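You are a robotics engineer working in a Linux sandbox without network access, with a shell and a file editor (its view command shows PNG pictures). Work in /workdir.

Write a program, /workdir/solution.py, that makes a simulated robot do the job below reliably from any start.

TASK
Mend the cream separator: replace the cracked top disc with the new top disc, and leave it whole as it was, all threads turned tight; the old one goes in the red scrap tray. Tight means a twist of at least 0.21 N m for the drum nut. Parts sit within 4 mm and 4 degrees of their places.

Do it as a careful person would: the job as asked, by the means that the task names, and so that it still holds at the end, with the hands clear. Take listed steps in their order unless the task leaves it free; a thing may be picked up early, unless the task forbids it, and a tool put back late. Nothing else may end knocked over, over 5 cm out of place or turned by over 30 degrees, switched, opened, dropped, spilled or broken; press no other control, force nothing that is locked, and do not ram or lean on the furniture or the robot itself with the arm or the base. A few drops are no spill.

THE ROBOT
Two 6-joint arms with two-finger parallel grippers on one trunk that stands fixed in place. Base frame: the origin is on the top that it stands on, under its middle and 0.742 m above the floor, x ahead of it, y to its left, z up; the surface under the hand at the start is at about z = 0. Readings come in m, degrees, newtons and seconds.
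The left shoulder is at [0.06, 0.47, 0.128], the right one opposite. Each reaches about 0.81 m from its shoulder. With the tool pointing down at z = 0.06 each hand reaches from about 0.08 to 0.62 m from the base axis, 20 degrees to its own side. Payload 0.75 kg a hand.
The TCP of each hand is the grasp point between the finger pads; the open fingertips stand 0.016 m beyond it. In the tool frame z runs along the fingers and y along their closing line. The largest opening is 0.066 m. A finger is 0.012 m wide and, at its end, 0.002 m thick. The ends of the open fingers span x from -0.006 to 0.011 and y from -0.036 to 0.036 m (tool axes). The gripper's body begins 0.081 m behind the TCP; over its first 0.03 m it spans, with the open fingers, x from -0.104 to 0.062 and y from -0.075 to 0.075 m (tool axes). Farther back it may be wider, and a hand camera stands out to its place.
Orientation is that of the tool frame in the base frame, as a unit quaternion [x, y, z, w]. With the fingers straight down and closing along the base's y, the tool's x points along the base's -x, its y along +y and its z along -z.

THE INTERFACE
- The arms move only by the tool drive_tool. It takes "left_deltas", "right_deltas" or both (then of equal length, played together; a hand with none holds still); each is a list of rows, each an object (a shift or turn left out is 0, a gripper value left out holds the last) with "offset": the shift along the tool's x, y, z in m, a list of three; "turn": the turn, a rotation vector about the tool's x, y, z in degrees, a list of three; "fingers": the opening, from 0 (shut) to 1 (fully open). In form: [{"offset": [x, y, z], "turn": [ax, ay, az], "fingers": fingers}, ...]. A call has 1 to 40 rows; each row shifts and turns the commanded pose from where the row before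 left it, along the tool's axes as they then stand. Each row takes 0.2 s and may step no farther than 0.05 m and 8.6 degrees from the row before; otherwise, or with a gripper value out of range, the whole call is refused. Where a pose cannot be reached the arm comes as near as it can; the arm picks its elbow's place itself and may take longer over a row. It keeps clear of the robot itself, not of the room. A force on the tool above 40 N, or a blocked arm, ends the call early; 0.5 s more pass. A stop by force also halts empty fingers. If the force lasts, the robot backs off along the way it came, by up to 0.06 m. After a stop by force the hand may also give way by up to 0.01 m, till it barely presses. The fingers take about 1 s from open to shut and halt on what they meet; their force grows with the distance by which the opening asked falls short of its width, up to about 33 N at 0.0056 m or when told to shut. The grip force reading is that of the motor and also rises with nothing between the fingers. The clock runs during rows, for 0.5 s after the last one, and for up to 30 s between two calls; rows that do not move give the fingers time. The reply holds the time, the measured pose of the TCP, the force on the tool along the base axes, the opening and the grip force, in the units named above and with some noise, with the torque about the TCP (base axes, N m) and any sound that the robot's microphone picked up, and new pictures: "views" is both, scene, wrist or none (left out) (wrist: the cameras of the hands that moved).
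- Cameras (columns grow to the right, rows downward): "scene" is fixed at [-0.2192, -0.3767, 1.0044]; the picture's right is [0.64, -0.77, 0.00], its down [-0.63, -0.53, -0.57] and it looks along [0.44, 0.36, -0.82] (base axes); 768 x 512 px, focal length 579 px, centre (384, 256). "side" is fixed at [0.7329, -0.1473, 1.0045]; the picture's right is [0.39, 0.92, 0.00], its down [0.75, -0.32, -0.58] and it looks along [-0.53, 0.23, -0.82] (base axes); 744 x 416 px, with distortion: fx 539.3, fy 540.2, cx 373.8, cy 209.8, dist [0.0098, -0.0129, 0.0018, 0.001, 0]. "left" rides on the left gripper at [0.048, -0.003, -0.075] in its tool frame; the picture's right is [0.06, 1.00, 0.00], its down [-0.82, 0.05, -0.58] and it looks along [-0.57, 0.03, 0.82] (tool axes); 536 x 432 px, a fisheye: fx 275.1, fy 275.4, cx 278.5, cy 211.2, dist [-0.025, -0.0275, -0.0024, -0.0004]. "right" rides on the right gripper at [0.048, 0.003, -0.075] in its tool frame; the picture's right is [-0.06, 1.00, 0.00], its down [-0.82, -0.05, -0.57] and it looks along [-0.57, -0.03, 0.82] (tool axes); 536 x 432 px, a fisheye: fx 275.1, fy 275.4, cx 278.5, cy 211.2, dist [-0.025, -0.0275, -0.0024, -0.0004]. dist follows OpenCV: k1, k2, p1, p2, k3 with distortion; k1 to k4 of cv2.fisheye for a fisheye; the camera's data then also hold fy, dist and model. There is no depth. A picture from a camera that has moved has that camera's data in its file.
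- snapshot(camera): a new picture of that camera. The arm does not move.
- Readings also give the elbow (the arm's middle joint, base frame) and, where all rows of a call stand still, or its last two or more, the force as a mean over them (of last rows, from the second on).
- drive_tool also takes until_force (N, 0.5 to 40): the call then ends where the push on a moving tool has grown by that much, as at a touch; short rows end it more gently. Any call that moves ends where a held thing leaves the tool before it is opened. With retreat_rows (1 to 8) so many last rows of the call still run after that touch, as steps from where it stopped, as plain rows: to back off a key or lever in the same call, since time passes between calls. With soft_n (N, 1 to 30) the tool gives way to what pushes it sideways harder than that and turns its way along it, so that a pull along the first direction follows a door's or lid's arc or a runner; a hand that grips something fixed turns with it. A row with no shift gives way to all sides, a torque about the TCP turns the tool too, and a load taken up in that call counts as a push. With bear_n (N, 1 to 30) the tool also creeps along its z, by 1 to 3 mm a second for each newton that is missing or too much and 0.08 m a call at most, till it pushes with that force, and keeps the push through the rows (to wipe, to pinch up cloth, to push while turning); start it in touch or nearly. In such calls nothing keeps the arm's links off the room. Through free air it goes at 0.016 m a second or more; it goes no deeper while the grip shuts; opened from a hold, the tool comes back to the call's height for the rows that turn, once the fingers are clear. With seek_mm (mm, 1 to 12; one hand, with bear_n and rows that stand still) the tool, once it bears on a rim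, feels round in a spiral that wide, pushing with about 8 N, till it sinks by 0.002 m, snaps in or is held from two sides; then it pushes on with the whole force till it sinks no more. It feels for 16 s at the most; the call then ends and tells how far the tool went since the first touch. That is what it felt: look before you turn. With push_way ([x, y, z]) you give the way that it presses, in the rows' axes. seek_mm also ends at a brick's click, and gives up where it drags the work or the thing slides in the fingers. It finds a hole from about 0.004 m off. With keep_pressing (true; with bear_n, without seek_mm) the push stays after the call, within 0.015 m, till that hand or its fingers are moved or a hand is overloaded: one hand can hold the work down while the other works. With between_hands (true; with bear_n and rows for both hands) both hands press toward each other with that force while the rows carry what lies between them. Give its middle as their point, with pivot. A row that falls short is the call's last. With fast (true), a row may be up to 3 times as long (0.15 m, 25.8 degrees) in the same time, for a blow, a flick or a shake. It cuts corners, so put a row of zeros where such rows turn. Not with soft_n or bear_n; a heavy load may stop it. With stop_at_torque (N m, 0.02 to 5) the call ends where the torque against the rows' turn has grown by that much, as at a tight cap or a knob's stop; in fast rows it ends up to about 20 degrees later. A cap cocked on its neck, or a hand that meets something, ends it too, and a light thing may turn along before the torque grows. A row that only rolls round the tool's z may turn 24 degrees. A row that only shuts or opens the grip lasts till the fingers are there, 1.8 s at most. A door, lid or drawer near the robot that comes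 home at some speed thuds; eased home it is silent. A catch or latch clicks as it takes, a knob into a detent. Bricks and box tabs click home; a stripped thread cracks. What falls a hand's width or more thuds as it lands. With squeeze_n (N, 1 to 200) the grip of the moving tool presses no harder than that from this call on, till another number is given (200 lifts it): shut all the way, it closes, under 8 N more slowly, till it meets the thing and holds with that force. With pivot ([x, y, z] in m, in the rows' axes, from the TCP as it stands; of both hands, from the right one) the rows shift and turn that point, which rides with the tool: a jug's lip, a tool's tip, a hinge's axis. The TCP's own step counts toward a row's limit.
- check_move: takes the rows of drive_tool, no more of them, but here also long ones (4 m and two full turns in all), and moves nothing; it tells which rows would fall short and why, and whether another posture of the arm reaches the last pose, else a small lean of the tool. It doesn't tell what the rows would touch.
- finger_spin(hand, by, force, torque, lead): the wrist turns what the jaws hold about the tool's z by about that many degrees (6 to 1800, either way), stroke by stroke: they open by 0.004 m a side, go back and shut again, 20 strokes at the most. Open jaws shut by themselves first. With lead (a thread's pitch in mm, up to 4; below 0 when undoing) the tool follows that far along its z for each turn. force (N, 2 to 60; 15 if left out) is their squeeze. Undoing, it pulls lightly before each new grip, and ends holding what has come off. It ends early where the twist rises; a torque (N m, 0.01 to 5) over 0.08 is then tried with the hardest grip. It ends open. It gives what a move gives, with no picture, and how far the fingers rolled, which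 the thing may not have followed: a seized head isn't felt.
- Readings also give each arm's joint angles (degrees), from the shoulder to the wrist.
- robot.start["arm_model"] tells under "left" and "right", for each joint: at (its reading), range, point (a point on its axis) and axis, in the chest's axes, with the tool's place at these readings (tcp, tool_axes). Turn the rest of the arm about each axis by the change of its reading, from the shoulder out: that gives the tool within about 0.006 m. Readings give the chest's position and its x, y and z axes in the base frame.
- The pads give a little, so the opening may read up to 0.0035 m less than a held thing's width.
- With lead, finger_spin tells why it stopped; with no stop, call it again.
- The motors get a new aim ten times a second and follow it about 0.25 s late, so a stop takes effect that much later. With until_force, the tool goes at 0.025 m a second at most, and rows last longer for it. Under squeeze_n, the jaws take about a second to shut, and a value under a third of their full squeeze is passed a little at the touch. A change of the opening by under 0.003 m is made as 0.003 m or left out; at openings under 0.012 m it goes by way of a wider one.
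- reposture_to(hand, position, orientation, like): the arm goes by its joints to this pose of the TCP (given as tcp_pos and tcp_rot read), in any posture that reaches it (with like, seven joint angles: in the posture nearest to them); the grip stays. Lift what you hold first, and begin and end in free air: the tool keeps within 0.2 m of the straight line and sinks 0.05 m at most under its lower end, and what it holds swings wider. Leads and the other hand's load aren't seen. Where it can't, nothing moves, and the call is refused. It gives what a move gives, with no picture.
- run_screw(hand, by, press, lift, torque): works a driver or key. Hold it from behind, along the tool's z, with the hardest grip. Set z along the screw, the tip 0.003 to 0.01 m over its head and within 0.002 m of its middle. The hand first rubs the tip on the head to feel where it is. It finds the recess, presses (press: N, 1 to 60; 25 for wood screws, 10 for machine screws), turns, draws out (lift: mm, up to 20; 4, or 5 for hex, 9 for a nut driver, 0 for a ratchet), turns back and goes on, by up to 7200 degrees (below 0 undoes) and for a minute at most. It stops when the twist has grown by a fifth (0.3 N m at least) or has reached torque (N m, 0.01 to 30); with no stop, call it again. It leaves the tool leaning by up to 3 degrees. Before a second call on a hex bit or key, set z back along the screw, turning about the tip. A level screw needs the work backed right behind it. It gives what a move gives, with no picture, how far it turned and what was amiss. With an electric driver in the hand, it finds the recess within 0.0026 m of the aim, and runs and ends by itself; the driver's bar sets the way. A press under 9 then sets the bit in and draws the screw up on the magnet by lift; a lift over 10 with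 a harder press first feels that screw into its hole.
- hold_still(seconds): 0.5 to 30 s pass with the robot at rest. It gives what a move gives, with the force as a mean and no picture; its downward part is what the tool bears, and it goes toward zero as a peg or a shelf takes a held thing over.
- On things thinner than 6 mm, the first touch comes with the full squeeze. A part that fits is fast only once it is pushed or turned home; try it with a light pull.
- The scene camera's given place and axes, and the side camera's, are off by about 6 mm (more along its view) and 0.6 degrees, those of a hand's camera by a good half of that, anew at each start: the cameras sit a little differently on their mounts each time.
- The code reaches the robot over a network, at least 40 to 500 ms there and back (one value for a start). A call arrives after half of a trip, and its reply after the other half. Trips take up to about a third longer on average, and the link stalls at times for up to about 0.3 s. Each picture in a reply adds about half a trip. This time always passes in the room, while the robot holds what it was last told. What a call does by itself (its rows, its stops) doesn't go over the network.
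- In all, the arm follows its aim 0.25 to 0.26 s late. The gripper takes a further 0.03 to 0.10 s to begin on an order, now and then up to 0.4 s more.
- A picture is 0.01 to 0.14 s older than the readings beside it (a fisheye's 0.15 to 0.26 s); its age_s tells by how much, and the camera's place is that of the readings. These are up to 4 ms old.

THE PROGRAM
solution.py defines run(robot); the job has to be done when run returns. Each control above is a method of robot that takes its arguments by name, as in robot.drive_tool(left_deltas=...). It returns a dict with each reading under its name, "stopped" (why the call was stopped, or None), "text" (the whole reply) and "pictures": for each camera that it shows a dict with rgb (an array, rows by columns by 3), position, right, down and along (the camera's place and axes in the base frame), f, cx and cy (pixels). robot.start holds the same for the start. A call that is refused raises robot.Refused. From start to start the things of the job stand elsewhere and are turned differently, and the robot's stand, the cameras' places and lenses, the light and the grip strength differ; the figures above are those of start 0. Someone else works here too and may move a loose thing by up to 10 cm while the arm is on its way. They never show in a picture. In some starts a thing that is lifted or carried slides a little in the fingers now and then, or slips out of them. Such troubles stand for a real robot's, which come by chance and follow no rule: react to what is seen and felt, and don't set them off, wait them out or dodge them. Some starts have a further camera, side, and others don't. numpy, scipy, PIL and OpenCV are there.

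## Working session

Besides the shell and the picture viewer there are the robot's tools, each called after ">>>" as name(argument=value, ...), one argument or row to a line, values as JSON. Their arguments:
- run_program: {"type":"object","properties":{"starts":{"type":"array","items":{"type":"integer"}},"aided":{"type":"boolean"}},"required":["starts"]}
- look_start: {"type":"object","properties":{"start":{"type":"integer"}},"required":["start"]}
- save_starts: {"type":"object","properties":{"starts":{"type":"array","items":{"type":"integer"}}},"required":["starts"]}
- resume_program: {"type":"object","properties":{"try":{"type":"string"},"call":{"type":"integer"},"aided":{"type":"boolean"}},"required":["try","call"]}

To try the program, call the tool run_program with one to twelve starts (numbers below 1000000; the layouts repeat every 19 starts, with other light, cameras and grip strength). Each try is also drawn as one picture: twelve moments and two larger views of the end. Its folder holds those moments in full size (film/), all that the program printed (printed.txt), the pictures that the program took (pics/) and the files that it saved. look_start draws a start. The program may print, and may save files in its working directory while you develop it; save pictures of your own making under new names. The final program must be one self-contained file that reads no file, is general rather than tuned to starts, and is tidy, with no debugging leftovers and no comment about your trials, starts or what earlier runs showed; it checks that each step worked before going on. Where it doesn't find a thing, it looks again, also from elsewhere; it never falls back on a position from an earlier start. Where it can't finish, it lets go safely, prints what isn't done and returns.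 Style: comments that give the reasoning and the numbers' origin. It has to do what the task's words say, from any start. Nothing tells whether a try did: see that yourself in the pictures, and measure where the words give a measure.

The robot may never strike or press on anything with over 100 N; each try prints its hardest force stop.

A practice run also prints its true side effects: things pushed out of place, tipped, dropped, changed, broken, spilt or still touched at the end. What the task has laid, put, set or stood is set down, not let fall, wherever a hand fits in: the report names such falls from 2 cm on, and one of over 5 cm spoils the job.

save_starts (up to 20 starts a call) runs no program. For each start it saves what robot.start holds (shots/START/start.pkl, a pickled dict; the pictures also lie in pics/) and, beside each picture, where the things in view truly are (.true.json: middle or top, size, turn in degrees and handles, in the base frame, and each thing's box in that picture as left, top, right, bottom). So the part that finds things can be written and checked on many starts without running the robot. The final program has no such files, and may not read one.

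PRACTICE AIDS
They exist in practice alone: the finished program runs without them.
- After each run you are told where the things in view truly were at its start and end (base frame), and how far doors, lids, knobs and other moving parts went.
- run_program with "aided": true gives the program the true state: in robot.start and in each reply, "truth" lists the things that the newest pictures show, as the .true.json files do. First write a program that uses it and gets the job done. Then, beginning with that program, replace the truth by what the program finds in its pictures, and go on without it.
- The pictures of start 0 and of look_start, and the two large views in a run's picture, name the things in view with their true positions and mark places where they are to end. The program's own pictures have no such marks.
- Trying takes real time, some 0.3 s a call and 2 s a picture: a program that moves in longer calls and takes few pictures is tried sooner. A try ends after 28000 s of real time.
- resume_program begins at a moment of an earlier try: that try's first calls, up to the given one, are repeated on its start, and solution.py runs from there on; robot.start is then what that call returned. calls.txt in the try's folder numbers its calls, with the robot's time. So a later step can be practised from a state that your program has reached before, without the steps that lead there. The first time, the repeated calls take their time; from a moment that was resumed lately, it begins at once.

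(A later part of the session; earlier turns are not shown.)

```bash
cd /workdir; cat src/f_plan.py
```

```text
# ------------------------------------------------------------------ planning

HEADROOM = 20 * MM      # kept over the separator on the way; the hand strays by about half of that
# The robot's own trunk and the feet of its arms, as cylinders like those of the parts.
FIXTURES = np.array([(0, 0, 1, 0.05), (0.06, 0.47, 0.15, 0.11), (0.06, -0.47, 0.15, 0.11)])
Plan = namedtuple("Plan", "cost arm grip goal")


def turns(step):
    return np.array([pose(turn=angle * DEG * UP) for angle in range(0, 360, step)])


def lifted(T, height):
    """Poses moved straight up or down to these heights."""
    T = np.array(T)
    T[..., 2, 3] = height
    return T


class Planner:
    """Chooses the arm, the grip and the spot, by trying them all against reach and clearance."""

    def __init__(self, scene):
        self.scene = scene

    def obstacles(self, *left_out):
        """Cylinders for all that stands on the table, but for these frames and what rides on them."""
        parts = [part for loose in self.scene.loose() for part in self.scene.family(loose)
                 if not any(part.rides_on(frame) for frame in left_out)]
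        return np.vstack([FIXTURES] + [np.c_[carry(part.pose(), COVER[part.name][:, :3]), COVER[part.name][:, 3]]
                                       for part in parts])

    def ceiling(self, *left_out):
        """The height at which fingertips or a part's foot pass over everything."""
        return self.obstacles(*left_out)[len(FIXTURES):, 2].max(initial=0) + HEADROOM

    def gap(self, T, balls, cylinders, any_height=False):
        """For each pose, the room between balls that ride on it and the cylinders or the leaflet,
        which stands along the board's far edge and leans back by a quarter of its height."""
        centres = np.einsum("...ij,bj->...bi", T[..., :3, :3], balls[:, :3]) + T[..., None, :3, 3]
        x, _, z = np.moveaxis(carry(inverse(self.scene.board.pose()), centres), -1, 0)
        room = BOARD_HALF[0] + 5 * MM + 0.25 * z - x
        for x, y, top, radius in cylinders:
            aside = np.hypot(centres[..., 0] - x, centres[..., 1] - y) - radius
            above = 0 if any_height else np.maximum(centres[..., 2] - top, 0)
            room = np.minimum(room, np.where(above > 0, np.hypot(np.maximum(aside, 0), above), aside))
        return np.min(room - balls[:, 3], -1)

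    def grips(self, part):
        """Tool poses in the part's frame, with their costs. A hand may lean about its closing
        line to reach farther, but the nut has to lie on the axis that the wrist rolls about.
        A spout is best taken beside its pipe, where the hand's camera sees how that points."""
        how, grips, costs = HANDLING[part.name], [], []
        pad = pose(-PAD * [part.name != "nut", 1, 1])
        piped = part in self.scene.spouts
        for bearing in range(30, 331, 15) if piped else range(0, 360, 15):
            wall = pose(turn=bearing * DEG * UP) @ pose((how.radius * MM, 0, how.height * MM), (0, how.slope * DEG, 0))
            for heading in (90, -90) if how.radius else (90,):
                for lean in (0,) if part.name == "nut" else range(-28, 29, 7):
                    grips.append(wall @ pose(turn=heading * DEG * UP) @ pose(turn=(0, (180 + lean) * DEG, 0)) @ pad)
                    costs.append((lean / 14) ** 2 + piped * min(bearing * np.sign(heading) % 360 - 30, 45) / 5)
        return np.array(grips), np.array(costs)

    def effort(self, arm, part, places, grips, cylinders):
        """The cost of holding the part by each grip at each place, down there and up at the ceiling."""
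        tools = places[:, None] @ grips
        rise = np.maximum(self.ceiling(part) - places[:, None, 2, 3], 0)
        cost = arm.strain(tools) + arm.strain(lifted(tools, tools[..., 2, 3] + rise))
        able = np.isfinite(cost)
        cost[able] += crowding(self.gap(tools[able], arm.balls(HANDLING[part.name].opening * MM), cylinders), 20 * MM)
        return cost

    def spots(self, part):
        """Free places on the board for the part, in the board's frame, with their costs. The
        big parts come off first and go to the far ends, which leaves room for the others."""
        radius = COVER[part.name][0, 3]
        board, edge = self.scene.board.pose(), BOARD_HALF - max(0.7 * radius + 26 * MM, 50 * MM)
        spots = np.array([pose((x, y, BOARD_TOP)) for x in np.linspace(-edge[0], edge[0], 11)
                          for y in np.linspace(-edge[1], edge[1], 33)])
        spots = (spots[:, None] @ turns(30 if part in self.scene.spouts else 60)).reshape(-1, 4, 4)
        costs = crowding(self.gap(board @ spots, COVER[part.name], self.obstacles(part), any_height=True) - 12 * MM, 30 * MM)
        costs -= np.abs(spots[:, 1, 3]) * 5 * (radius > 0.05)
        return spots[np.isfinite(costs)], costs[np.isfinite(costs)]

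    def goals(self, part, onto):
        """The poses, in that frame, in which the part may be set down on the board, the tray or a seat."""
        if onto is self.scene.board:
            return self.spots(part)
        goals = turns(360 if part in self.scene.spouts else 15)
        return lifted(goals, 4 * MM * (onto is self.scene.tray)), np.zeros(len(goals))         # the tray's floor is 4 mm thick

    def around(self, part, frame):
        """What a hand has to keep clear of at that frame. On the separator and in the tray the grips fit as they are."""
        return self.obstacles(part, *[home for home in (self.scene.base, self.scene.tray) if frame.rides_on(home)])

    def plan(self, part, onto, holder=None):
        """The best arm, grip and goal for bringing the part onto that frame, or None."""
        goals, goal_costs = self.goals(part, onto)
        places, start, best = onto.pose() @ goals, part.pose(), Plan(np.inf, None, None, None)
        swing = np.arccos(np.clip(places[:, :3, 0] @ start[:3, 0], -1, 1))
        goal_costs = goal_costs + 0.3 * swing ** 2
        for arm in [holder] if holder else self.scene.arms.values():
            if holder:
                grips, costs = inverse(part.local)[None], np.zeros(1)
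            else:
                grips, costs = self.grips(part)
                costs += self.effort(arm, part, start[None], grips, self.around(part, part))[0]
            some = np.argsort(costs)[:min(np.isfinite(costs).sum(), 60000 // (len(goals) + 1))]
            if len(some) and len(goals):
                total = self.effort(arm, part, places, grips[some], self.around(part, onto)) + costs[some] + goal_costs[:, None]
                goal, grip = np.unravel_index(np.argmin(total), total.shape)
                if total[goal, grip] < best.cost:
                    best = Plan(total[goal, grip], arm, grips[some[grip]], goals[goal])
        return best if best.arm else None
```

```bash
cd /workdir; cat src/g_job.py
```

```text
# ------------------------------------------------------------------ the job

# The parts in the order in which they go to their places.
ORDER = ("old disc", "new disc", "hood", "nut", "blue spout", "yellow spout", "bowl")
PITCH = 1.75 * MM               # of the nut's right-hand thread
THREAD = 10.5 * MM              # how far the nut rises before it is free
STROKE = 300 * DEG              # of the wrist, within its stops
# Twists in N m. The reading holds 0.04 of the wrist's friction and 0.03 of noise, so 0.31 is enough for the
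# 0.21 asked for. A hard grip slides round the nut at 0.42 or more, so there is mostly room for a reserve.
SNUG, ENOUGH, TIGHT = 0.25, 0.31, 0.38


class Job:
    def __init__(self, robot):
        self.scene = Scene(robot)
        self.planner = Planner(self.scene)
        self.parts, self.base, self.nut = self.scene.parts, self.scene.base, self.scene.parts["nut"]
        self.homes = {**self.scene.seats, "old disc": self.scene.tray}
        self.settings = Counter()       # how often each part has been set on the separator
        self.tightened = False

    # -- getting about

    def travel(self, arm, target):
        """Goes up to where everything is cleared, and over to above a tool pose."""
        ceiling = self.planner.ceiling(arm)

        def above(T):
            lowest = carry(T, TIP)[2] if arm.held is None else (T @ arm.held.local)[2, 3]
            return raised(T, max(ceiling - lowest, 0))

        start = above(arm.pose())
        if start[2, 3] > arm.pose()[2, 3] + 5 * MM:
            arm.settle(start, within=8 * MM, height=4 * MM)
        if not arm.move(above(target)):
            raise Mishap(f"the {arm.side} hand was stopped on its way")

    def go_home(self, arm):
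        """Takes the hand up in front of its shoulder, out of the other's way and out of the pictures."""
        if np.linalg.norm(arm.pose()[:3, 3] - arm.home[:3, 3]) > 0.04:
            self.travel(arm, arm.home)

    def look(self, arm, aim=None):
        """Sees what the hand holds, and the thing that it aims at."""
        scene, view = self.scene, self.scene.hand_view(arm)
        if arm.held:
            grip = carry(inverse(arm.held.local), PAD)
            if not scene.follow(view, arm.held, [spread(0.3, 0.3, 0.7, 0.4, grip), spread(3, 3, 6, 4, grip)]):
                raise Mishap(f"the {arm.held.name} doesn't show in the hand")
        while aim and aim.parent:
            aim = aim.parent
        if aim is scene.board:
            for part in scene.loose():
                scene.follow(view, part, [spread(0.3, 0, 0, 0)])
        elif aim and not scene.follow(view, aim, [spread(0.3, 0, 0, 0), spread(6, 0.3, 0, 3 * (aim is not self.base))]):
            raise Mishap(f"the {aim.name} doesn't show where it was")
        scene.see_pipes(view)
        return view

    def align(self, arm, aim, target, within, height):
        """Looks and corrects until the fingertips, or the foot of the held part, are that near their
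        place. The target is a function, since every look changes where things are believed to be."""
        for _ in range(6):
            point = TIP if arm.held is None else arm.held.local[:3, 3]
            arm.settle(target(), within - 0.2 * MM, height - 0.2 * MM, point)
            self.look(arm, aim)
            if arm.near(target(), within, height, point):
                return
        if not arm.near(target(), 2 * within, 2 * height, point):
            raise Mishap(f"the {arm.side} hand doesn't get to its place")

    # -- picking up and setting down

    def reach(self, arm, part, grip):
        """Brings the open fingers round the part."""
        how = HANDLING[part.name]
        arm.fingers(how.opening * MM)
        self.travel(arm, part.pose() @ grip)
        self.look(arm, part)
        over = COVER[part.name][:, 2].max() - carry(grip, TIP)[2] + 12 * MM
        if carry(arm.pose(), TIP)[2] > part.pose()[2, 3] + 0.1:
            arm.move(raised(part.pose() @ grip, over + 0.04))
            self.look(arm, part)
        self.align(arm, part, lambda: part.pose() @ raised(grip, over), 3 * MM, 5 * MM)
        if arm.lower(raised(part.pose() @ grip, 1 * MM)) > 3 * MM:
            raise Mishap(f"the fingers are held up above the {part.name}")
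        self.align(arm, part, lambda: part.pose() @ grip, 1.5 * MM, 2.5 * MM)

    def shut(self, arm, part):
        arm.fingers(0)
        if abs(arm.opening / MM - HANDLING[part.name].width) > 3:
            raise Mishap(f"the grip on the {part.name} reads {arm.opening / MM:.1f} mm")

    def take_up(self, arm, part):
        """From now on the part rides in the hand."""
        part.hand_to(arm)
        part.loosen(spread(1, 1, 3, 2, carry(inverse(part.local), PAD)))
        arm.held = part

    def lift(self, arm, part, home):
        """Draws the part straight up: off the separator along its axis, with a look while there is little play."""
        start = part.pose()
        if home.rides_on(self.base):
            seat = inverse(self.base.pose()) @ start
            for rise in (10 * MM, HANDLING[part.name].entry * MM + 5 * MM):
                arm.move(self.base.pose() @ raised(seat, rise) @ inverse(part.local), step=8 * MM)
                self.scene.jostle()
                self.look(arm, self.base)
            start = self.base.pose() @ seat
        else:
            arm.move(raised(arm.pose(), 30 * MM), step=8 * MM)
            self.look(arm)
        self.travel(arm, levelled(start, part.pose()[2, 3]) @ inverse(part.local))

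    def pick(self, arm, part, grip):
        self.reach(arm, part, grip)
        self.shut(arm, part)
        home = part.parent or self.scene.board
        self.take_up(arm, part)
        self.lift(arm, part, home)

    def bring(self, arm, part, onto, goal):
        """Carries the part to just above where it has little play, and lines it up there."""
        def tool(height):
            return onto.pose() @ raised(goal, height) @ inverse(part.local)

        self.travel(arm, tool(0))
        self.look(arm, onto)
        if onto.rides_on(self.base):
            entry = HANDLING[part.name].entry * MM
            clear = self.planner.ceiling(arm) - HEADROOM + 8 * MM - onto.pose()[2, 3]
            if clear > entry + 10 * MM:
                self.align(arm, onto, lambda: tool(clear), 2 * MM, 3 * MM)
                arm.lower(tool(entry))
            self.align(arm, onto, lambda: tool(entry), 1 * MM, 3 * MM)
        else:
            if self.scene.moved():
                raise Mishap("things have been moved on the way")
            arm.move(tool(30 * MM))
            self.align(arm, onto, lambda: tool(15 * MM), 4 * MM, 5 * MM)
        return tool

    def put(self, arm, part, onto, goal):
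        for _ in range(3):
            tool = self.bring(arm, part, onto, goal)
            left = arm.lower(tool(0))
            self.scene.jostle()
            if left < (2.5 if onto.rides_on(self.base) else 5) * MM:
                return self.let_go(arm, part, onto, goal)
            print(f"The {part.name} is held up {left / MM:.0f} mm above its place.")
        raise Mishap(f"the {part.name} doesn't go down")

    def let_go(self, arm, part, onto, goal):
        """Opens the fingers, draws them off and looks how the part has come to stand."""
        arm.held = None
        arm.fingers(arm.wide)
        part.hand_to(onto)
        part.reset(levelled(part.local, goal[2, 3]), spread(1.5, 0.3, 0.2, 1), onto)
        if onto is self.scene.board:
            part.hand_to(None)
        self.settings[part] += onto.rides_on(self.base)
        self.travel(arm, arm.pose())
        if not self.scene.follow(self.look(arm, part), part, [0, spread(3, 3, 4, 0)]):
            raise Mishap(f"the {part.name} doesn't show where it was set down")

    def fetch(self, part, onto):
        """Sees to it that a hand holds the part so that it can go onto that frame, and returns the plan
        for that. Where no grip serves both ends, the part is put down at another spot first."""
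        if not isinstance(part.parent, Arm):
            plan = self.planner.plan(part, onto) or self.planner.plan(part, self.scene.board)
            if plan is None:
                raise Mishap(f"no hand can take the {part.name}")
            self.pick(plan.arm, part, plan.grip)
        plan = self.planner.plan(part, onto, part.parent)
        if plan is None:
            self.park(part.parent)
            raise Mishap(f"the {part.name} needs another grip")
        return plan

    def park(self, arm):
        plan = self.planner.plan(arm.held, self.scene.board, arm)
        if plan is None:
            raise Mishap(f"there is no room for the {arm.held.name}")
        self.put(arm, arm.held, self.scene.board, plan.goal)

    def transfer(self, part, onto):
        plan = self.fetch(part, onto)
        self.put(plan.arm, part, onto, plan.goal)

    # -- the nut

    def rolled(self, arm, place, roll):
        """The tool pose that holds the nut at that place with the wrist rolled to that angle."""
        return arm.poses(carry(place, (HANDLING["nut"].height * MM + PAD[2]) * UP), -place[:3, 2], roll)

    def grip_nut(self, arm, roll):
        """Takes the nut on its thread anew, with the wrist wound to that angle."""
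        if np.linalg.norm(arm.pose()[:3, 3] - self.nut.pose()[:3, 3]) > 0.03:
            self.reach(arm, self.nut, inverse(self.nut.pose()) @ self.rolled(arm, self.nut.pose(), roll))
        else:
            arm.fingers(HANDLING["nut"].opening * MM)
            arm.spin(roll - arm.roll(arm.reading))
            self.align(arm, self.nut, lambda: self.rolled(arm, self.nut.pose(), roll), 1.5 * MM, 3 * MM)
        self.shut(arm, self.nut)

    def stroke(self, arm, angle, step, **stops):
        """Turns the nut, clockwise for a positive angle. Returns whether the whole stroke ran."""
        before = arm.roll(arm.reading)
        ran = arm.spin(angle, PITCH, step * DEG, **stops)
        self.nut.local = raised(self.nut.local, -PITCH * (arm.roll(arm.reading) - before) / (2 * np.pi))
        self.nut.loosen(spread(0, 1, 0, 0))
        self.scene.jostle()
        self.look(arm, self.nut)
        return ran

    def nut_height(self):
        return (inverse(self.scene.seats["nut"].pose()) @ self.nut.pose())[2, 3]

    def leave_on_thread(self, arm):
        """From now on the nut rides on the spindle, and no more in the hand."""
        arm.held = None
        self.nut.reset(pose(self.nut_height() * UP), spread(0.3, 1, 0.1, 0), self.scene.seats["nut"])

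    def nut_arm(self):
        plan = self.planner.plan(self.nut, self.scene.board)
        if plan is None:
            raise Mishap("no hand can turn the nut")
        return plan.arm

    def unscrew(self):
        """Ends with the nut in a hand. It takes 8 or 9 strokes, the first slow while the nut breaks loose."""
        arm, self.tightened = self.nut_arm(), False
        for stroke in range(14):
            self.grip_nut(arm, STROKE / 2)
            self.stroke(arm, -STROKE, 20 if stroke else 8)
            if self.nut_height() > THREAD - 2 * MM and self.comes_off(arm):
                return self.travel(arm, arm.pose())
        raise Mishap("the nut doesn't come off")

    def comes_off(self, arm):
        """Pulls lightly and looks whether the nut has followed the hand."""
        low = arm.pose()
        self.take_up(arm, self.nut)
        self.nut.loosen(spread(0, 2, 0, 0))
        for _ in range(2):
            arm.move(raised(low, 9 * MM), step=3 * MM, until_force=10)
        self.look(arm, self.base)
        if self.nut_height() > THREAD + 3 * MM:
            return True
        arm.move(low, step=3 * MM)
        self.leave_on_thread(arm)
        return False

    def set_on_thread(self):
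        """Sets the nut on the spindle and gives it a first stroke while it is still held true."""
        seat = self.scene.seats["nut"]
        arm = self.fetch(self.nut, seat).arm
        goal = levelled(inverse(seat.pose()) @ self.rolled(arm, seat.pose(), -STROKE / 2) @ self.nut.local, 0)
        arm.lower(self.bring(arm, self.nut, seat, goal)(THREAD - 2 * MM))
        self.look(arm, seat)
        if self.nut_height() > THREAD + 1.5 * MM:
            raise Mishap("the nut doesn't sit on the spindle")
        self.leave_on_thread(arm)
        self.stroke(arm, STROKE, 12, stop_at_torque=SNUG)
        return arm

    def tighten(self, arm):
        """Turns on in steps that add about 0.04 N m each, and returns the highest twist read at rest."""
        twist = 0
        for _ in range(16):
            if twist >= TIGHT or arm.roll(arm.reading) > ROLL_LIMIT:
                break
            arm.drive([{"turn": [0, 0, 1.5]}, {}, {}, {}])
            twist = max(twist, arm.twist)
        return twist

    def screw_down(self):
        """Runs the nut down, slowly on its last two turns. A cocked nut jams too, so the twist only counts at its seat."""
        arm, twists = self.nut_arm() if self.nut.rides_on(self.base) else self.set_on_thread(), []
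        for stroke in range(14):
            self.grip_nut(arm, -STROKE / 2)
            self.stroke(arm, STROKE, 12 if self.nut_height() > 2.5 * MM else 3, stop_at_torque=SNUG)
            if self.nut_height() < 1.5 * MM:
                twists.append(self.tighten(arm))
                self.tightened = twists[-1] >= TIGHT or sum(twist >= ENOUGH for twist in twists) > 1
            if self.tightened:
                return
            if stroke >= 3 and self.nut_height() > THREAD - 3 * MM:
                self.unscrew()
                raise Mishap("the nut hasn't taken its thread")
        raise Mishap("the nut doesn't get tight")

    # -- keeping track

    def search(self, part):
        """Looks for a part with the fixed cameras, and then with each free hand from above the table."""
        if self.scene.find(part, self.scene.fixed_views()):
            return
        for arm in self.scene.arms.values():
            for share in () if arm.held else (1, 0.6, 0.2):
                arm.move(arm.poses(arm.home[:3, 3] * [1.2, share, 1], -UP, 0))
                found = self.scene.find(part, [self.scene.hand_view(arm)] + self.scene.fixed_views())
                arm.move(arm.home)
                if found:
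                    return
        raise Mishap(f"the {part.name} isn't found")

    def retrieve(self, arm):
        """Gives up a part that has left the hand, and looks whether it has fallen back on its seat."""
        part, arm.held = arm.held, None
        seat = self.scene.seats[part.name]
        place = inverse(seat.pose()) @ part.pose()
        part.hand_to(None)
        arm.fingers(arm.wide)
        self.travel(arm, arm.pose())
        part.reset(pose(THREAD * UP * (part is self.nut), heading_of(place) * UP), spread(1.5, 1, 0.5, 5), seat)
        views = [self.scene.hand_view(arm)] + self.scene.fixed_views()
        if np.linalg.norm(place[:2, 3]) > 0.04 or not self.scene.follow(views[0], part, [0, spread(4, 6, 6, 0)], least=0.6):
            part.forget()

    def take_stock(self):
        """Gets the hands clear and finds out where everything is."""
        scene = self.scene
        for arm in scene.arms.values():
            if arm.has_lost():
                self.retrieve(arm)
            elif not arm.held and arm.opening < arm.wide - 3 * MM:
                arm.fingers(arm.wide)
            self.go_home(arm)
        if not self.base.found():
            self.search(self.base)
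            scene.see_board()
        for part in scene.moved():
            print(f"The {part.name} has been moved.")
        for part in self.parts.values():
            if not part.found():
                self.search(part)

    def in_place(self, part):
        """Whether a part is where it is to end. The task allows 4 mm and 4 degrees. At first less is
        let pass; after each new setting a little more, since the pictures err by a mm or a degree."""
        if part.parent is not self.homes[part.name]:
            return False
        if part is self.nut or part.parent is self.scene.tray:
            return part is not self.nut or self.tightened
        turn = turn_of(part.local) if part in self.scene.spouts else np.cross(UP, part.local[:3, 2])
        return max(np.linalg.norm(part.local[:3, 3]) / MM, np.linalg.norm(turn) / DEG) < 2 + 0.6 * max(self.settings[part], 1)

    def undone(self):
        """The first part that isn't in its place, and all that come after it."""
        parts = [self.parts[name] for name in ORDER]
        while parts and self.in_place(parts[0]):
            parts.pop(0)
        return parts

    # -- all of it

    def advance(self, part, *later):
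        """Does the next step toward getting a part to its place: what lies over it comes off first, from the top down."""
        for arm in self.scene.arms.values():
            if arm.held not in (None, part):
                return self.park(arm)
        over = [other for other in later if other.rides_on(self.base)]
        if over:
            if over[-1] is self.nut:
                self.unscrew()
            self.transfer(over[-1], self.scene.board)
        elif part is self.nut:
            self.screw_down()
        else:
            self.transfer(part, self.homes[part.name])

    def work(self):
        """The job takes twelve steps. Each is chosen from how things stand, which also mends what went wrong."""
        for arm in self.scene.arms.values():
            self.scene.calibrate(arm)
            arm.fingers(20 * MM)
            self.scene.calibrate(arm)
            arm.move(arm.home)
        failures = 0
        for _ in range(45):
            try:
                self.take_stock()
                if not self.undone():
                    return
                self.advance(*self.undone())
                failures = 0
            except Mishap as mishap:
                print(f"Looking again, since {mishap}.")
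                failures += 1
                if failures > 5:
                    return

    def leave(self):
        """Sets down what is still held, by feel, and gets the hands clear."""
        for arm in self.scene.arms.values():
            with suppress(Mishap):
                if arm.held:
                    plan = self.planner.plan(arm.held, self.scene.board, arm)
                    if plan:
                        self.travel(arm, self.scene.board.pose() @ plan.goal @ inverse(arm.held.local))
                    arm.lower(raised(arm.pose(), -arm.held.pose()[2, 3]))
            with suppress(Mishap):
                if arm.held:
                    arm.held.hand_to(None)
                arm.held = None
                arm.fingers(arm.wide)
                self.go_home(arm)


def run(robot):
    job = Job(robot)
    job.work()
    job.leave()
    undone = [part.name for part in job.undone() if not job.in_place(part)]
    print(f"Not done, as these aren't in place: {', '.join(undone)}." if undone else "The separator is mended.")
```

```bash
cd /workdir; cat build.sh dev/wrap.py dev/replay.py dev/lg.sh dev/ed.py dev/hist.py; cat dev/lib.py; ls runs | tail -30
```

```text
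#!/bin/sh
cd /workdir; cat src/*.py > final.py
if [ "$1" = final ]; then cp final.py solution.py; else cat final.py dev/wrap.py > solution.py; fi
python -c "import ast;ast.parse(open('solution.py').read())"; wc -l final.py


# =================================================================== development wrapper
import os, pickle, sys, time, traceback, builtins
np.set_printoptions(precision=2, suppress=True, linewidth=200)
_NAMES={'separator board':'board','separator base':'base','cracked top disc':'old disc','new top disc':'new disc','drum hood':'hood','drum nut':'nut','skim milk spout':'blue spout','cream spout':'yellow spout','milk bowl':'bowl','red scrap tray':'tray'}
class _D: n=0; f=None; job=None; last=None; true={}; clock=0; pic=0; depth=0
def _log(*a): _D.f.write(' '.join(str(x) for x in a)+'\n'); _D.f.flush()
def print(*a):
    _log('>>>',*a); builtins.print('[%d]'%_D.n,*a)
class _Robot:
    def __init__(s,r): s.r=r; s.start=r.start; s.Refused=r.Refused
    def _truth(s,rep):
        for t in rep.get('truth',[]):
            if t['name'] in _NAMES and 'centre' in t: _D.true[_NAMES[t['name']]]=(t,_D.n)
    def snapshot(s,camera):
        rep=s.r.snapshot(camera=camera); _D.n+=1; s._truth(rep); pickle.dump(('snapshot',camera,rep),_D.pk); _D.pk.flush(); return rep
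    def drive_tool(s,**k):
        rep=s.r.drive_tool(**k); _D.n+=1; side='left' if 'left_deltas' in k else 'right'; rows=k[side+'_deltas']; _D.clock=rep['clock']
        pickle.dump(('drive',k,rep),_D.pk); _D.pk.flush()
        d=np.sum([r.get('offset',[0,0,0]) for r in rows],0)*1000; t=np.sum([r.get('turn',[0,0,0]) for r in rows],0)
        extra=[l for l in rep['text'].split('\n') if l.strip() and not l.startswith(('clock','left_','right_','chest','right joints','left joints'))]
        _log('    %d %.0fs'%(_D.n,rep['clock']),side[0],len(rows),'d',d.round(1),t.round(1),{a:b for a,b in k.items() if 'deltas' not in a and a!='views'} or '',rows[0].get('fingers',''),'->',(np.array(rep[side+'_tcp_pos'])*1000).round(1),'F',rep[side+'_wrist_force'],'T',rep[side+'_wrist_torque'],'op %.1f'%(rep[side+'_opening']*1000),rep[side+'_grasp_force'],'j',rep[side+'_joint angles'][-1],(rep['stopped'] or '')[:110],[e for e in extra if not e.startswith('stopped')] or '')
        return rep
def _draw(view,parts,text):
    S=1.5; im=cv2.resize(view.rgb,None,fx=S,fy=S,interpolation=cv2.INTER_CUBIC)
    m=cv2.resize(view.open,im.shape[1::-1],interpolation=cv2.INTER_NEAREST); cs,_=cv2.findContours(m,cv2.RETR_LIST,cv2.CHAIN_APPROX_SIMPLE); cv2.drawContours(im,cs,-1,(0,90,255),1)
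    o=Outline(view,parts); px=o.pixels[o.open]
    if len(px):
        off,sure=view.snap(px,o.normals[o.open],1.0); g=sure*np.exp(-.5*off**2)
        for (u,v),k in zip(px,g):
            x,y=int(round((u+.5)*S-1)),int(round((v+.5)*S-1)); im[max(y,0):y+2,max(x,0):x+2]=(0,255,0) if k>0.4 else (255,0,255)
    if view.fisheye: im=im[::-1,::-1].copy()
    cv2.putText(im,text,(3,18),0,0.6,(0,0,0),4); cv2.putText(im,text,(3,18),0,0.6,(0,255,255),1)
    os.makedirs('ov',exist_ok=True); cv2.imwrite('ov/%04d_%s.jpg'%(_D.n,text.split()[1]),im[:,:,::-1])
def _wrap(cls,name,after=None,say=False):
    f=getattr(cls,name)
    def g(self,*a,**k):
        if say: _log('  '*_D.depth+'== %d %s'%(_D.n,name),*[getattr(x,'name',getattr(x,'side',x if isinstance(x,str) else '')) for x in a])
        r=None; _D.depth+=say
        try: r=f(self,*a,**k); return r
        finally:
            _D.depth-=say
            if after: after(self,r,*a,**k)
    setattr(cls,name,g)
def _tp(t):
    n=_NAMES[t['name']]; c=np.array(t['centre']); yaw=t['yaw']*DEG
    if 'spout' in n: c=c-0.026*np.array([np.cos(yaw),np.sin(yaw),0])
    return c,t['size'][2]
def _state(p):
    T=p.pose(); s='%s %s tilt %.1f yaw %.1f'%(p.name,(T[:3,3]/MM).round(1),np.degrees(np.arccos(min(T[2,2],1))),np.degrees(np.arctan2(T[1,0],T[0,0])))
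    if p.name in _D.true and _D.true[p.name][1]>=_D.n-1:
        t=_D.true[p.name][0]; c,h=_tp(t); s+=' [err %s tilt %s yaw %s]'%(((carry(T,[0,0,h/2])-c)/MM).round(0),t['tilt'],t['yaw'])
    return s
def _afit(self,r,*a,**k): _D.last=(_D.last or [])+['%.0f/%.2f/n%.0f/z%.1f'%(self.score,self.match(),self.shown.sum(),np.linalg.norm(self.z))]
_wrap(Fit,'search',_afit)
def _afollow(self,r,view,part,*a,**k):
    pipe=k.get('least')==0.6 and len(a)>1
    if r or any(not x.startswith('-inf') for x in _D.last or []): _log('      see','hand' if view.fisheye else 'fixed',r,' '.join(_D.last or []),'PIPE' if pipe else '',_state(part), ('rel %s %s'%((part.local[:3,3]/MM).round(1),(turn_of(part.local)/DEG).round(1)) if part.parent is not None and not isinstance(part.parent,Arm) else ''), 'seat %.1f'%(heading_of(self.seats[part.name].pose())/DEG) if pipe else '')
    _D.last=None; _D.view=view
_wrap(Scene,'follow',_afollow)
def _amiss(self,r,part,views):
    _log('      missing',r,' '.join(_D.last or []),_state(part)); _D.last=None
_wrap(Scene,'missing',_amiss)
def _afind(self,r,part,views,*a,**k):
    _log('      FIND',r,' '.join(_D.last or []),_state(part)); _D.last=None
_wrap(Scene,'find',_afind)
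def _aviews(self,r,*a,**k): _D.views=r
_wrap(Scene,'fixed_views',_aviews)
def _found(s): return [p for p in s.belief.parts if p.found()]
def _asurvey(self,r,*a,**k):
    for v,n in zip(_D.views,self.fixed): _draw(v,_found(self),'%d %s'%(_D.n,n))
_wrap(Scene,'moved',_asurvey)
def _alook(self,r,arm,aim=None,*a,**k):
    _draw(_D.view,_found(self.scene),'%d %s'%(_D.n,arm.side))
    if isinstance(aim,Part) and aim.parent is not None: _log('        ',_state(aim))
    if arm.held and aim is not None:
        d=inverse(aim.pose())@arm.held.pose(); _log('         held rel aim',(d[:3,3]/MM).round(1),(turn_of(d)/DEG).round(1))
_wrap(Job,'look',_alook)
def _anear(self,r,target,within,height,point):
    if sys._getframe(2).f_code.co_name=='align':
        _log('         miss',((carry(target,point)-carry(self.pose(),point))/MM).round(1),'%.1f deg'%(np.linalg.norm(turn_of(inverse(self.pose())@target))/DEG),r)
_wrap(Arm,'near',_anear)
_wrap(Arm,'lower',lambda self,r,*a,**k:_log('         lower left %.1f'%((r or 0)/MM)))
for _n in [n for n in vars(Job) if not n.startswith('_') and n not in ('look','rolled','nut_height','in_place','undone') and callable(vars(Job)[n])]: _wrap(Job,_n,say=True)
_wrap(Job,'stroke',lambda self,r,arm,*a,**k:_log('         NUT %.1f'%(self.nut_height()/MM),r,'%.2f'%arm.twist))
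_wrap(Job,'tighten',lambda self,r,arm,*a,**k:_log('         TWIST',r))
_wrap(Job,'take_stock',lambda self,r,*a,**k:_log('         STOCK',[p.name for p in self.undone()][:1],' | '.join('%s %s %s'%(p.name,(p.local[:3,3]/MM).round(1),(turn_of(p.local)/DEG).round(1)) for p in self.scene.family(self.base)[1:])))
_wrap(Job,'comes_off',lambda self,r,arm,*a,**k:_log('         PULL %.1f'%(self.nut_height()/MM),r))
_run=run
def run(robot):
    _D.f=open('log.txt','w'); _D.pk=open('log.pkl','wb'); pickle.dump(('start',None,robot.start),_D.pk); t=time.time(); c=time.process_time()
    try: _run(_Robot(robot))
    except Exception:
        _log(traceback.format_exc()); builtins.print('[%d]'%_D.n,''.join(traceback.format_exc().splitlines(True)[-3:]))
    builtins.print('calls',_D.n,'clock',_D.clock,'real %.0f cpu %.0f'%(time.time()-t,time.process_time()-c))
"""replay.py run upto : replays a run's log through that run's own solution.py, then drops into the code in argv[3]"""
import sys,pickle,os,numpy as np
run_dir,upto=os.path.abspath(sys.argv[1]),int(sys.argv[2])
src=open(run_dir+'/solution.py').read().split('# =================================================================== development wrapper')[0]
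exec(compile(src,'solution.py','exec'))
np.set_printoptions(precision=3, suppress=True, linewidth=200)
L=[]
with open(run_dir+'/log.pkl','rb') as f:
    while len(L)<=upto:
        try: L.append(pickle.load(f))
        except EOFError: break
class Done(BaseException): pass
class R:
    start=L[0][2]; n=0; Refused=KeyError
    def nxt(s,kind):
        s.n+=1
        if s.n>upto: raise Done
        assert L[s.n][0]==kind,(s.n,kind,L[s.n][0]); return L[s.n][2]
    def snapshot(s,camera): return s.nxt('snapshot')
    def drive_tool(s,**k): return s.nxt('drive')
job=Job(R())
try: job.work()
except Done: pass
S=job.scene; P=job.parts; pl=job.planner
exec(open(sys.argv[3]).read() if os.path.exists(sys.argv[3]) else sys.argv[3])
#!/bin/sh
# lg.sh run from to : log lines between two call numbers
awk -v a=$2 -v b=$3 '{ if ($1 ~ /^[0-9]+$/) n=$1; else if ($1=="==") n=$2; if (n>=a && n<=b) print }' /workdir/runs/$1/log.txt | sed -E 's/ T \[[^]]*\]//; s/  +/ /g' | cut -c1-${4:-230}
def sub(f,pairs):
    f='/workdir/'+f; s=open(f).read()
    for a,b in pairs:
        assert s.count(a)==1,(f,a,s.count(a))
        s=s.replace(a,b)
    open(f,'w').write(s)
def between(f,a,b,new):
    f='/workdir/'+f; s=open(f).read(); i=s.index(a); j=s.index(b,i) if b else len(s)
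    open(f,'w').write(s[:i]+new+s[j:])
import sys,pickle,numpy as np
N={'separator base':'base','skim milk spout':'blue','cream spout':'yell'}
for run in sys.argv[1:]:
    last={}; out=[]; n=-1
    with open(f'/workdir/runs/{run}/log.pkl','rb') as f:
        while True:
            try: k,a,rep=pickle.load(f)
            except EOFError: break
            n+=1
            for t in rep.get('truth',[]):
                m=N.get(t['name'])
                if m and 'centre' in t:
                    z=t['centre'][2]
                    if m=='base' or (m=='blue' and abs(z-.102)<.002) or (m=='yell' and abs(z-.139)<.002):
                        v=round(t['yaw'])
                        if last.get(m)!=v: out.append('%d:%s%d'%(n,m[0:2],v)); last[m]=v
    print(run,' '.join(out))
"""loads the engine from src and adds dev helpers"""
import glob,os,pickle,json,sys,time
for _f in sorted(glob.glob('/workdir/src/*.py')):
    exec(compile(open(_f).read(),_f,'exec'))
np.set_printoptions(precision=3, suppress=True, linewidth=200)
NAMES={'separator board':'board','separator base':'base','cracked top disc':'old disc','new top disc':'new disc','drum hood':'hood','drum nut':'nut','skim milk spout':'blue spout','cream spout':'yellow spout','milk bowl':'bowl','red scrap tray':'tray'}
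def readlog(run):
    out=[]
    with open(run+'/log.pkl','rb') as f:
        while True:
            try: out.append(pickle.load(f))
            except EOFError: break
    return out
def campose(p):
    R=np.array([p['right'],p['down'],p['along']],float).T; u,_,vt=np.linalg.svd(R); return pose(p['position'],u@vt)
def truepose(t):
    n=NAMES[t['name']]; c=np.array(t['centre']); h=t['size'][2]; yaw=t['yaw']*DEG
    if n in('board','base'): yaw+=np.pi/2
    T=pose(c-[0,0,h/2],(0,0,yaw))
    if 'spout' in n: T=T@pose((-0.026,0,0))
    return T
def draw(view,parts,S=1.5,text=''):
    im=cv2.resize(view.rgb,None,fx=S,fy=S,interpolation=cv2.INTER_CUBIC)
    m=cv2.resize(view.open,im.shape[1::-1],interpolation=cv2.INTER_NEAREST); cs,_=cv2.findContours(m,cv2.RETR_LIST,cv2.CHAIN_APPROX_SIMPLE); cv2.drawContours(im,cs,-1,(0,90,255),1)
    if parts:
        o=Outline(view,parts); px=o.pixels[o.open]
        if len(px):
            off,sure=view.snap(px,o.normals[o.open],1.0); g=sure*np.exp(-.5*off**2)
            for (u,v),k in zip(px,g):
                x,y=int(round((u+.5)*S-1)),int(round((v+.5)*S-1)); im[max(y,0):y+2,max(x,0):x+2]=(0,255,0) if k>0.4 else (255,0,255)
    if view.fisheye: im=im[::-1,::-1].copy()
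    for k,l in enumerate(text.split('\n')): cv2.putText(im,l,(3,14+14*k),0,0.45,(0,0,0),3); cv2.putText(im,l,(3,14+14*k),0,0.45,(0,255,255),1)
    return im
def sheet(ims,cols=3,out='/workdir/v/a.png'):
    h=max(i.shape[0] for i in ims); w=max(i.shape[1] for i in ims)
    W=np.zeros((h*((len(ims)+cols-1)//cols),w*min(cols,len(ims)),3),np.uint8)
    for k,i in enumerate(ims): W[k//cols*h:k//cols*h+i.shape[0],k%cols*w:k%cols*w+i.shape[1]]=i
    cv2.imwrite(out,W[:,:,::-1])

class Fake:
    def __init__(s,i):
        s.start=pickle.load(open(f'/workdir/shots/{i}/start.pkl','rb')); s.T={}
        for f in glob.glob(f'/workdir/shots/{i}/pics/*.true.json'):
            for t in json.load(open(f))['things']:
                if t['name'] in NAMES: s.T[NAMES[t['name']]]=t
        c=s.T['bowl']['centre']; s.true={n:truepose(t) for n,t in s.T.items()}
        s.true['base']=pose((c[0],c[1],0.012)); s.true['board']=pose((c[0],c[1],0))
    def snapshot(s,camera): return {'pictures':{camera:s.start['pictures'][camera]}}
012_start6
013_start1
013_start2
013_start3
014_start1
015_start0
015_start2
015_start3
016_start0
016_start1
016_start2
016_start3
016_start4
016_start5
016_start7
016_start8
017_start0
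018_start8
019_start10
019_start11
019_start12
019_start13
019_start14
019_start15
019_start16
019_start17
019_start18
019_start2
019_start6
019_start9
```

```bash
cd /workdir; export OMP_NUM_THREADS=1 OPENBLAS_NUM_THREADS=1; python dev/hist.py 019_start9 019_start10 019_start12 019_start13 019_start14 019_start15 019_start17 019_start18 019_start6 | cut -c1-250; for s in 9 13 15 10; do echo "--- $s"; grep -E "PIPE" runs/019_start$s/log.txt | grep "rel" | grep True | sed -E 's/ +/ /g; s/\[err [^]]*\] tilt [0-9.]*//; s/spout \[[^]]*\] tilt [0-9.]*//; s/rel \[[^]]*\]//' | awk 'NR<=8 || NR%6==0' | cut -c1-150 | head -22; done
```

```text
019_start9 0:bl110 0:ye-110 20:ba-90 65:bl108 65:ye-114 97:bl109 682:bl110 717:ye-107
019_start10 0:bl110 0:ye-110 0:ba-90 28:bl109 28:ye-113 67:bl108 67:ye-117 407:ba-91 518:bl110 547:ye-110
019_start12 0:bl110 0:ye-110 20:ba-90 56:bl109 56:ye-113 88:bl110 564:ye-110
019_start13 0:bl110 0:ye-110 20:ba-90 27:bl111 27:ye-106 62:ye-109 550:bl113
019_start14 0:bl110 0:ye-110 0:ba-90 34:ye-107 70:ye-105 71:bl111 559:bl110 600:ye-109
019_start15 0:bl110 0:ye-110 0:ba-90 32:ye-111 68:ye-109 535:bl109 577:ye-107
019_start17 0:bl110 0:ye-110 20:ba-90 64:bl109 64:ye-112 97:bl110 564:bl112 615:ye-111 654:bl113 655:ye-110 660:ye-111 770:bl115 770:ye-107 864:bl112 903:ye-111
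019_start18 0:bl110 0:ye-110 0:ba-90 60:ye-109 554:ye-110
019_start6 0:bl110 0:ye-110 0:ba-90 60:bl112 60:ye-107 61:bl113 188:ba-91 587:bl110 638:ye-110
--- 9
 see fixed True 13/0.84/n31/z0.3 PIPE blue  yaw 109.9  yaw 110.0]  [0. 0. 0.] seat 109.9
 see fixed True 10/0.97/n18/z0.6 PIPE yellow  yaw -110.1  yaw -110.0]  [-0. 0.1 -0. ] seat -110.1
 see fixed True 9/0.95/n15/z0.4 PIPE blue  yaw 110.0  yaw 110.0]  [0. 0. 0.] seat 110.0
 see fixed True 8/0.87/n17/z0.6 PIPE yellow  yaw -110.1  yaw -110.0]  [-0. 0.1 -0. ] seat -110.1
 see hand True 17/0.94/n36/z0.4 PIPE blue  yaw 110.0  yaw 110.0]  [-0. 0. 0.] seat 110.0
 see hand True 17/0.95/n36/z0.2 PIPE blue  yaw 110.0  yaw 110.0]  [-0. 0. 0.] seat 110.0
 see hand True 18/0.92/n42/z0.2 PIPE blue  yaw 110.0  yaw 110.0]  [-0. 0. 0.] seat 110.0
 see hand True 18/0.93/n41/z0.6 PIPE blue  yaw 110.0  yaw 110.0]  [-0. 0.1 0. ] seat 110.0
 see fixed True 9/0.96/n15/z0.4 PIPE blue  yaw 110.0  yaw 110.0]  [-0. 0.1 0. ] seat 110.0
 see hand True 1/0.28/n61/z0.5 14/0.74/n47/z1.2 PIPE yellow  yaw -116.4  yaw -110.0]  [-0. 0.1 -6.4] seat -110.0
 see fixed True 9/0.95/n16/z0.4 PIPE blue  yaw 108.1  yaw 108.0]  [ 0.1 0.1 -2.1] seat 110.2
 see fixed True 9/0.95/n16/z0.3 PIPE blue  yaw 110.1  yaw 110.0]  [-0. 0.1 -0.4] seat 110.5
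 see hand True 18/0.93/n39/z0.8 PIPE blue  yaw 110.7  yaw 110.0]  [0.2 0.2 0.3] seat 110.4
 see fixed True 10/0.92/n18/z0.4 PIPE yellow  yaw -107.5  yaw -107.0]  [-0.2 0. 2.1] seat -109.6
--- 13
 see fixed True 9/0.97/n16/z0.6 PIPE blue  yaw 110.2  yaw 110.0]  [-0. 0. -0.] seat 110.2
 see fixed True 12/0.84/n29/z0.7 PIPE yellow  yaw -109.5  yaw -110.0]  [ 0. 0. -0.] seat -109.5
 see fixed True 11/0.81/n25/z0.3 PIPE blue  yaw 110.1  yaw 110.0]  [-0. 0. -0.] seat 110.1
 see hand True 7/0.55/n34/z0.5 17/0.96/n34/z0.9 PIPE blue  yaw 105.9  yaw 110.0]  [-0. 0. -4.2] seat 110.1
 see hand True 18/0.96/n39/z0.4 PIPE blue  yaw 106.1  yaw 110.0]  [-0. 0. -4.1] seat 110.3
 see hand True 19/0.93/n42/z0.2 PIPE blue  yaw 106.2  yaw 110.0]  [-0. 0. -4.1] seat 110.4
 see hand True 19/0.95/n41/z0.5 PIPE blue  yaw 106.9  yaw 111.0]  [-0. 0. -3.5] seat 110.4
 see hand True 18/0.96/n39/z0.3 PIPE blue  yaw 107.0  yaw 111.0]  [-0. 0. -3.4] seat 110.4
 see fixed True 6/0.79/n14/z0.5 PIPE yellow  yaw -102.5  yaw -106.0]  [0. 0. 6.9] seat -109.5
 see hand True 0/0.26/n54/z0.9 17/0.80/n54/z1.3 PIPE yellow  yaw -105.9  yaw -106.0]  [-0. 0. 3.2] seat -109.1
 see fixed True 11/0.85/n25/z0.7 PIPE blue  yaw 110.2  yaw 111.0]  [-0. -0.1 -1.3] seat 111.5
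 see fixed True 12/0.87/n25/z0.1 PIPE blue  yaw 112.4  yaw 113.0]  [-0. 0.1 0.4] seat 111.9
 see hand True -inf/0.00/n0/z0.0 3/0.65/n20/z2.6 PIPE blue  yaw 129.1  yaw 113.0]  [ 0.2 0. 17.2] seat 111.9
 see fixed True 12/0.86/n25/z0.4 PIPE blue  yaw 112.5  yaw 113.0]  [0.2 0.1 0.6] seat 111.9
--- 15
 see fixed True 13/0.90/n27/z0.2 PIPE blue  yaw 109.4  yaw 110.0]  [-0. -0. -0.] seat 109.4
 see fixed True 11/0.90/n20/z0.4 PIPE yellow  yaw -110.0  yaw -110.0]  [-0. 0. -0.] seat -110.0
 see hand True 1/0.28/n39/z0.3 13/0.77/n39/z0.9 PIPE yellow  yaw -114.6  yaw -110.0]  [-0. -0. -4.8] seat -109.8
 see hand True 13/0.75/n40/z0.3 PIPE yellow  yaw -114.4  yaw -110.0]  [-0. -0. -4.8] seat -109.6
 see hand True 15/0.76/n48/z0.3 PIPE yellow  yaw -114.4  yaw -110.0]  [-0. -0. -4.8] seat -109.6
 see hand True 15/0.76/n47/z0.2 PIPE yellow  yaw -114.3  yaw -110.0]  [-0. 0. -4.8] seat -109.5
 see hand True 16/0.81/n45/z0.2 PIPE yellow  yaw -114.5  yaw -111.0]  [-0. -0. -4.9] seat -109.5
 see hand True 15/0.79/n43/z0.2 PIPE yellow  yaw -114.5  yaw -111.0]  [-0. -0. -5.1] seat -109.5
 see fixed True 12/0.85/n27/z0.6 PIPE blue  yaw 111.7  yaw 110.0]  [0. 0. 2.] seat 109.7
 see hand True 12/0.62/n58/z1.0 12/0.62/n58/z1.0 PIPE yellow  yaw -114.2  yaw -111.0]  [-0.1 -0.2 -5.3] seat -108.9
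 see fixed True 9/0.89/n16/z0.3 PIPE blue  yaw 110.9  yaw 110.0]  [0.1 0.1 0.9] seat 110.0
 see hand True 8/0.76/n23/z1.8 PIPE blue  yaw 108.8  yaw 109.0]  [ 0. 0.3 -0.9] seat 109.7
 see hand True 15/0.82/n41/z0.6 PIPE yellow  yaw -107.3  yaw -107.0]  [ 0.1 -0.1 -0.2] seat -107.1
--- 10
 see fixed True 15/0.90/n31/z0.2 PIPE blue  yaw 110.1  yaw 110.0]  [-0. 0. -0.] seat 110.1
 see fixed True 7/0.81/n16/z0.3 PIPE yellow  yaw -109.6  yaw -110.0]  [ 0. -0. -0.] seat -109.6
 see fixed True 8/0.85/n17/z0.4 PIPE blue  yaw 110.1  yaw 110.0]  [-0. 0. -0.] seat 110.1
 see fixed True 9/0.71/n27/z0.2 PIPE yellow  yaw -109.6  yaw -110.0]  [-0. -0. -0.] seat -109.6
 see hand True 16/0.93/n32/z0.5 PIPE blue  yaw 110.2  yaw 110.0]  [ 0. 0.1 -0. ] seat 110.2
 see hand True 9/0.90/n18/z0.4 PIPE blue  yaw 110.1  yaw 110.0]  [ 0. 0.1 -0. ] seat 110.1
 see hand True 12/0.91/n24/z0.4 PIPE blue  yaw 110.0  yaw 110.0]  [ 0. 0.1 -0. ] seat 110.0
 see hand True 12/0.90/n24/z0.5 PIPE blue  yaw 109.9  yaw 109.0]  [ 0. 0.1 -0.1] seat 110.0
 see fixed True 9/0.87/n17/z0.3 PIPE blue  yaw 109.6  yaw 109.0]  [ 0.1 0.1 -0.2] seat 109.9
 see fixed True 15/0.92/n31/z0.1 PIPE blue  yaw 109.0  yaw 109.0]  [ 0.1 0.1 -1. ] seat 109.9
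 see hand True 18/0.72/n73/z0.5 PIPE yellow  yaw -112.9  yaw -113.0]  [-0.1 0. -3.4] seat -109.5
 see hand True 16/0.84/n40/z0.6 PIPE blue  yaw 108.6  yaw 108.0]  [ 0.1 0.2 -1.2] seat 109.8
 see fixed True 14/0.89/n31/z0.3 PIPE blue  yaw 109.7  yaw 110.0]  [ 0. 0.2 -0. ] seat 109.7
 see fixed True 8/0.86/n17/z0.3 PIPE blue  yaw 109.8  yaw 110.0]  [-0. 0.2 0.1] seat 109.7
```

```bash
cd /workdir; ls runs/019_start16/ov | sed -n '1,400p' | tr '\n' ' ' | cut -c1-2500
```

```text
0014_scene.jpg 0014_side.jpg 0021_left.jpg 0023_left.jpg 0027_left.jpg 0030_left.jpg 0032_left.jpg 0035_left.jpg 0037_scene.jpg 0037_side.jpg 0040_left.jpg 0042_left.jpg 0053_left.jpg 0056_scene.jpg 0056_side.jpg 0059_right.jpg 0062_right.jpg 0065_right.jpg 0068_right.jpg 0070_right.jpg 0074_right.jpg 0076_scene.jpg 0076_side.jpg 0079_right.jpg 0081_right.jpg 0088_right.jpg 0091_scene.jpg 0091_side.jpg 0094_left.jpg 0097_left.jpg 0100_left.jpg 0103_left.jpg 0105_left.jpg 0109_left.jpg 0111_scene.jpg 0111_side.jpg 0114_left.jpg 0120_left.jpg 0123_scene.jpg 0123_side.jpg 0126_left.jpg 0129_left.jpg 0133_left.jpg 0135_left.jpg 0137_left.jpg 0140_left.jpg 0145_left.jpg 0148_left.jpg 0154_left.jpg 0157_left.jpg 0161_left.jpg 0164_left.jpg 0169_left.jpg 0172_left.jpg 0176_left.jpg 0179_left.jpg 0183_left.jpg 0186_left.jpg 0189_left.jpg 0196_left.jpg 0199_left.jpg 0202_left.jpg 0206_left.jpg 0208_scene.jpg 0208_side.jpg 0219_scene.jpg 0219_side.jpg 0224_left.jpg 0226_left.jpg 0232_left.jpg 0235_left.jpg 0237_left.jpg 0243_left.jpg 0245_scene.jpg 0245_side.jpg 0248_left.jpg 0255_left.jpg 0258_scene.jpg 0258_side.jpg 0261_right.jpg 0266_right.jpg 0272_right.jpg 0274_right.jpg 0277_right.jpg 0279_right.jpg 0283_right.jpg 0285_scene.jpg 0285_side.jpg 0288_right.jpg 0296_right.jpg 0299_scene.jpg 0299_side.jpg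 0302_right.jpg 0304_right.jpg 0307_right.jpg 0310_right.jpg 0313_right.jpg 0317_right.jpg 0322_right.jpg 0324_right.jpg 0327_right.jpg 0336_right.jpg 0340_scene.jpg 0340_side.jpg 0343_left.jpg 0345_left.jpg 0347_left.jpg 0350_left.jpg 0353_left.jpg 0357_left.jpg 0360_left.jpg 0365_left.jpg 0369_left.jpg 0377_left.jpg 0380_scene.jpg 0380_side.jpg 0383_left.jpg 0385_left.jpg 0387_left.jpg 0390_left.jpg 0393_left.jpg 0397_left.jpg 0405_left.jpg 0407_left.jpg 0409_left.jpg 0414_left.jpg 0417_left.jpg 0421_left.jpg 0424_left.jpg 0431_left.jpg 0433_left.jpg 0436_left.jpg 0442_left.jpg 0445_left.jpg 0448_left.jpg 0453_left.jpg 0456_left.jpg 0475_left.jpg 0480_left.jpg 0499_left.jpg 0502_left.jpg 0513_scene.jpg 0513_side.jpg 0516_left.jpg 0518_left.jpg 0520_left.jpg 0524_left.jpg 0527_left.jpg 0531_left.jpg 0536_left.jpg 0539_left.jpg 0543_left.jpg 0551_left.jpg 0554_scene.jpg 0554_side.jpg 0557_right.jpg 0559_right.jpg 0562_right.jpg 0567_scene.jpg 0567_side.jpg 0570_right.jpg 0572_right.jpg 0574_right.jpg 0577_right.jpg 0580_right.jpg 0586_right.jpg 0588_scene.jpg 0588_side.jpg 0591_right.jpg 0597_right.jpg 0600_scene.jpg 0600_side.jpg 0603_right.jpg 0605_right.jpg 060
```

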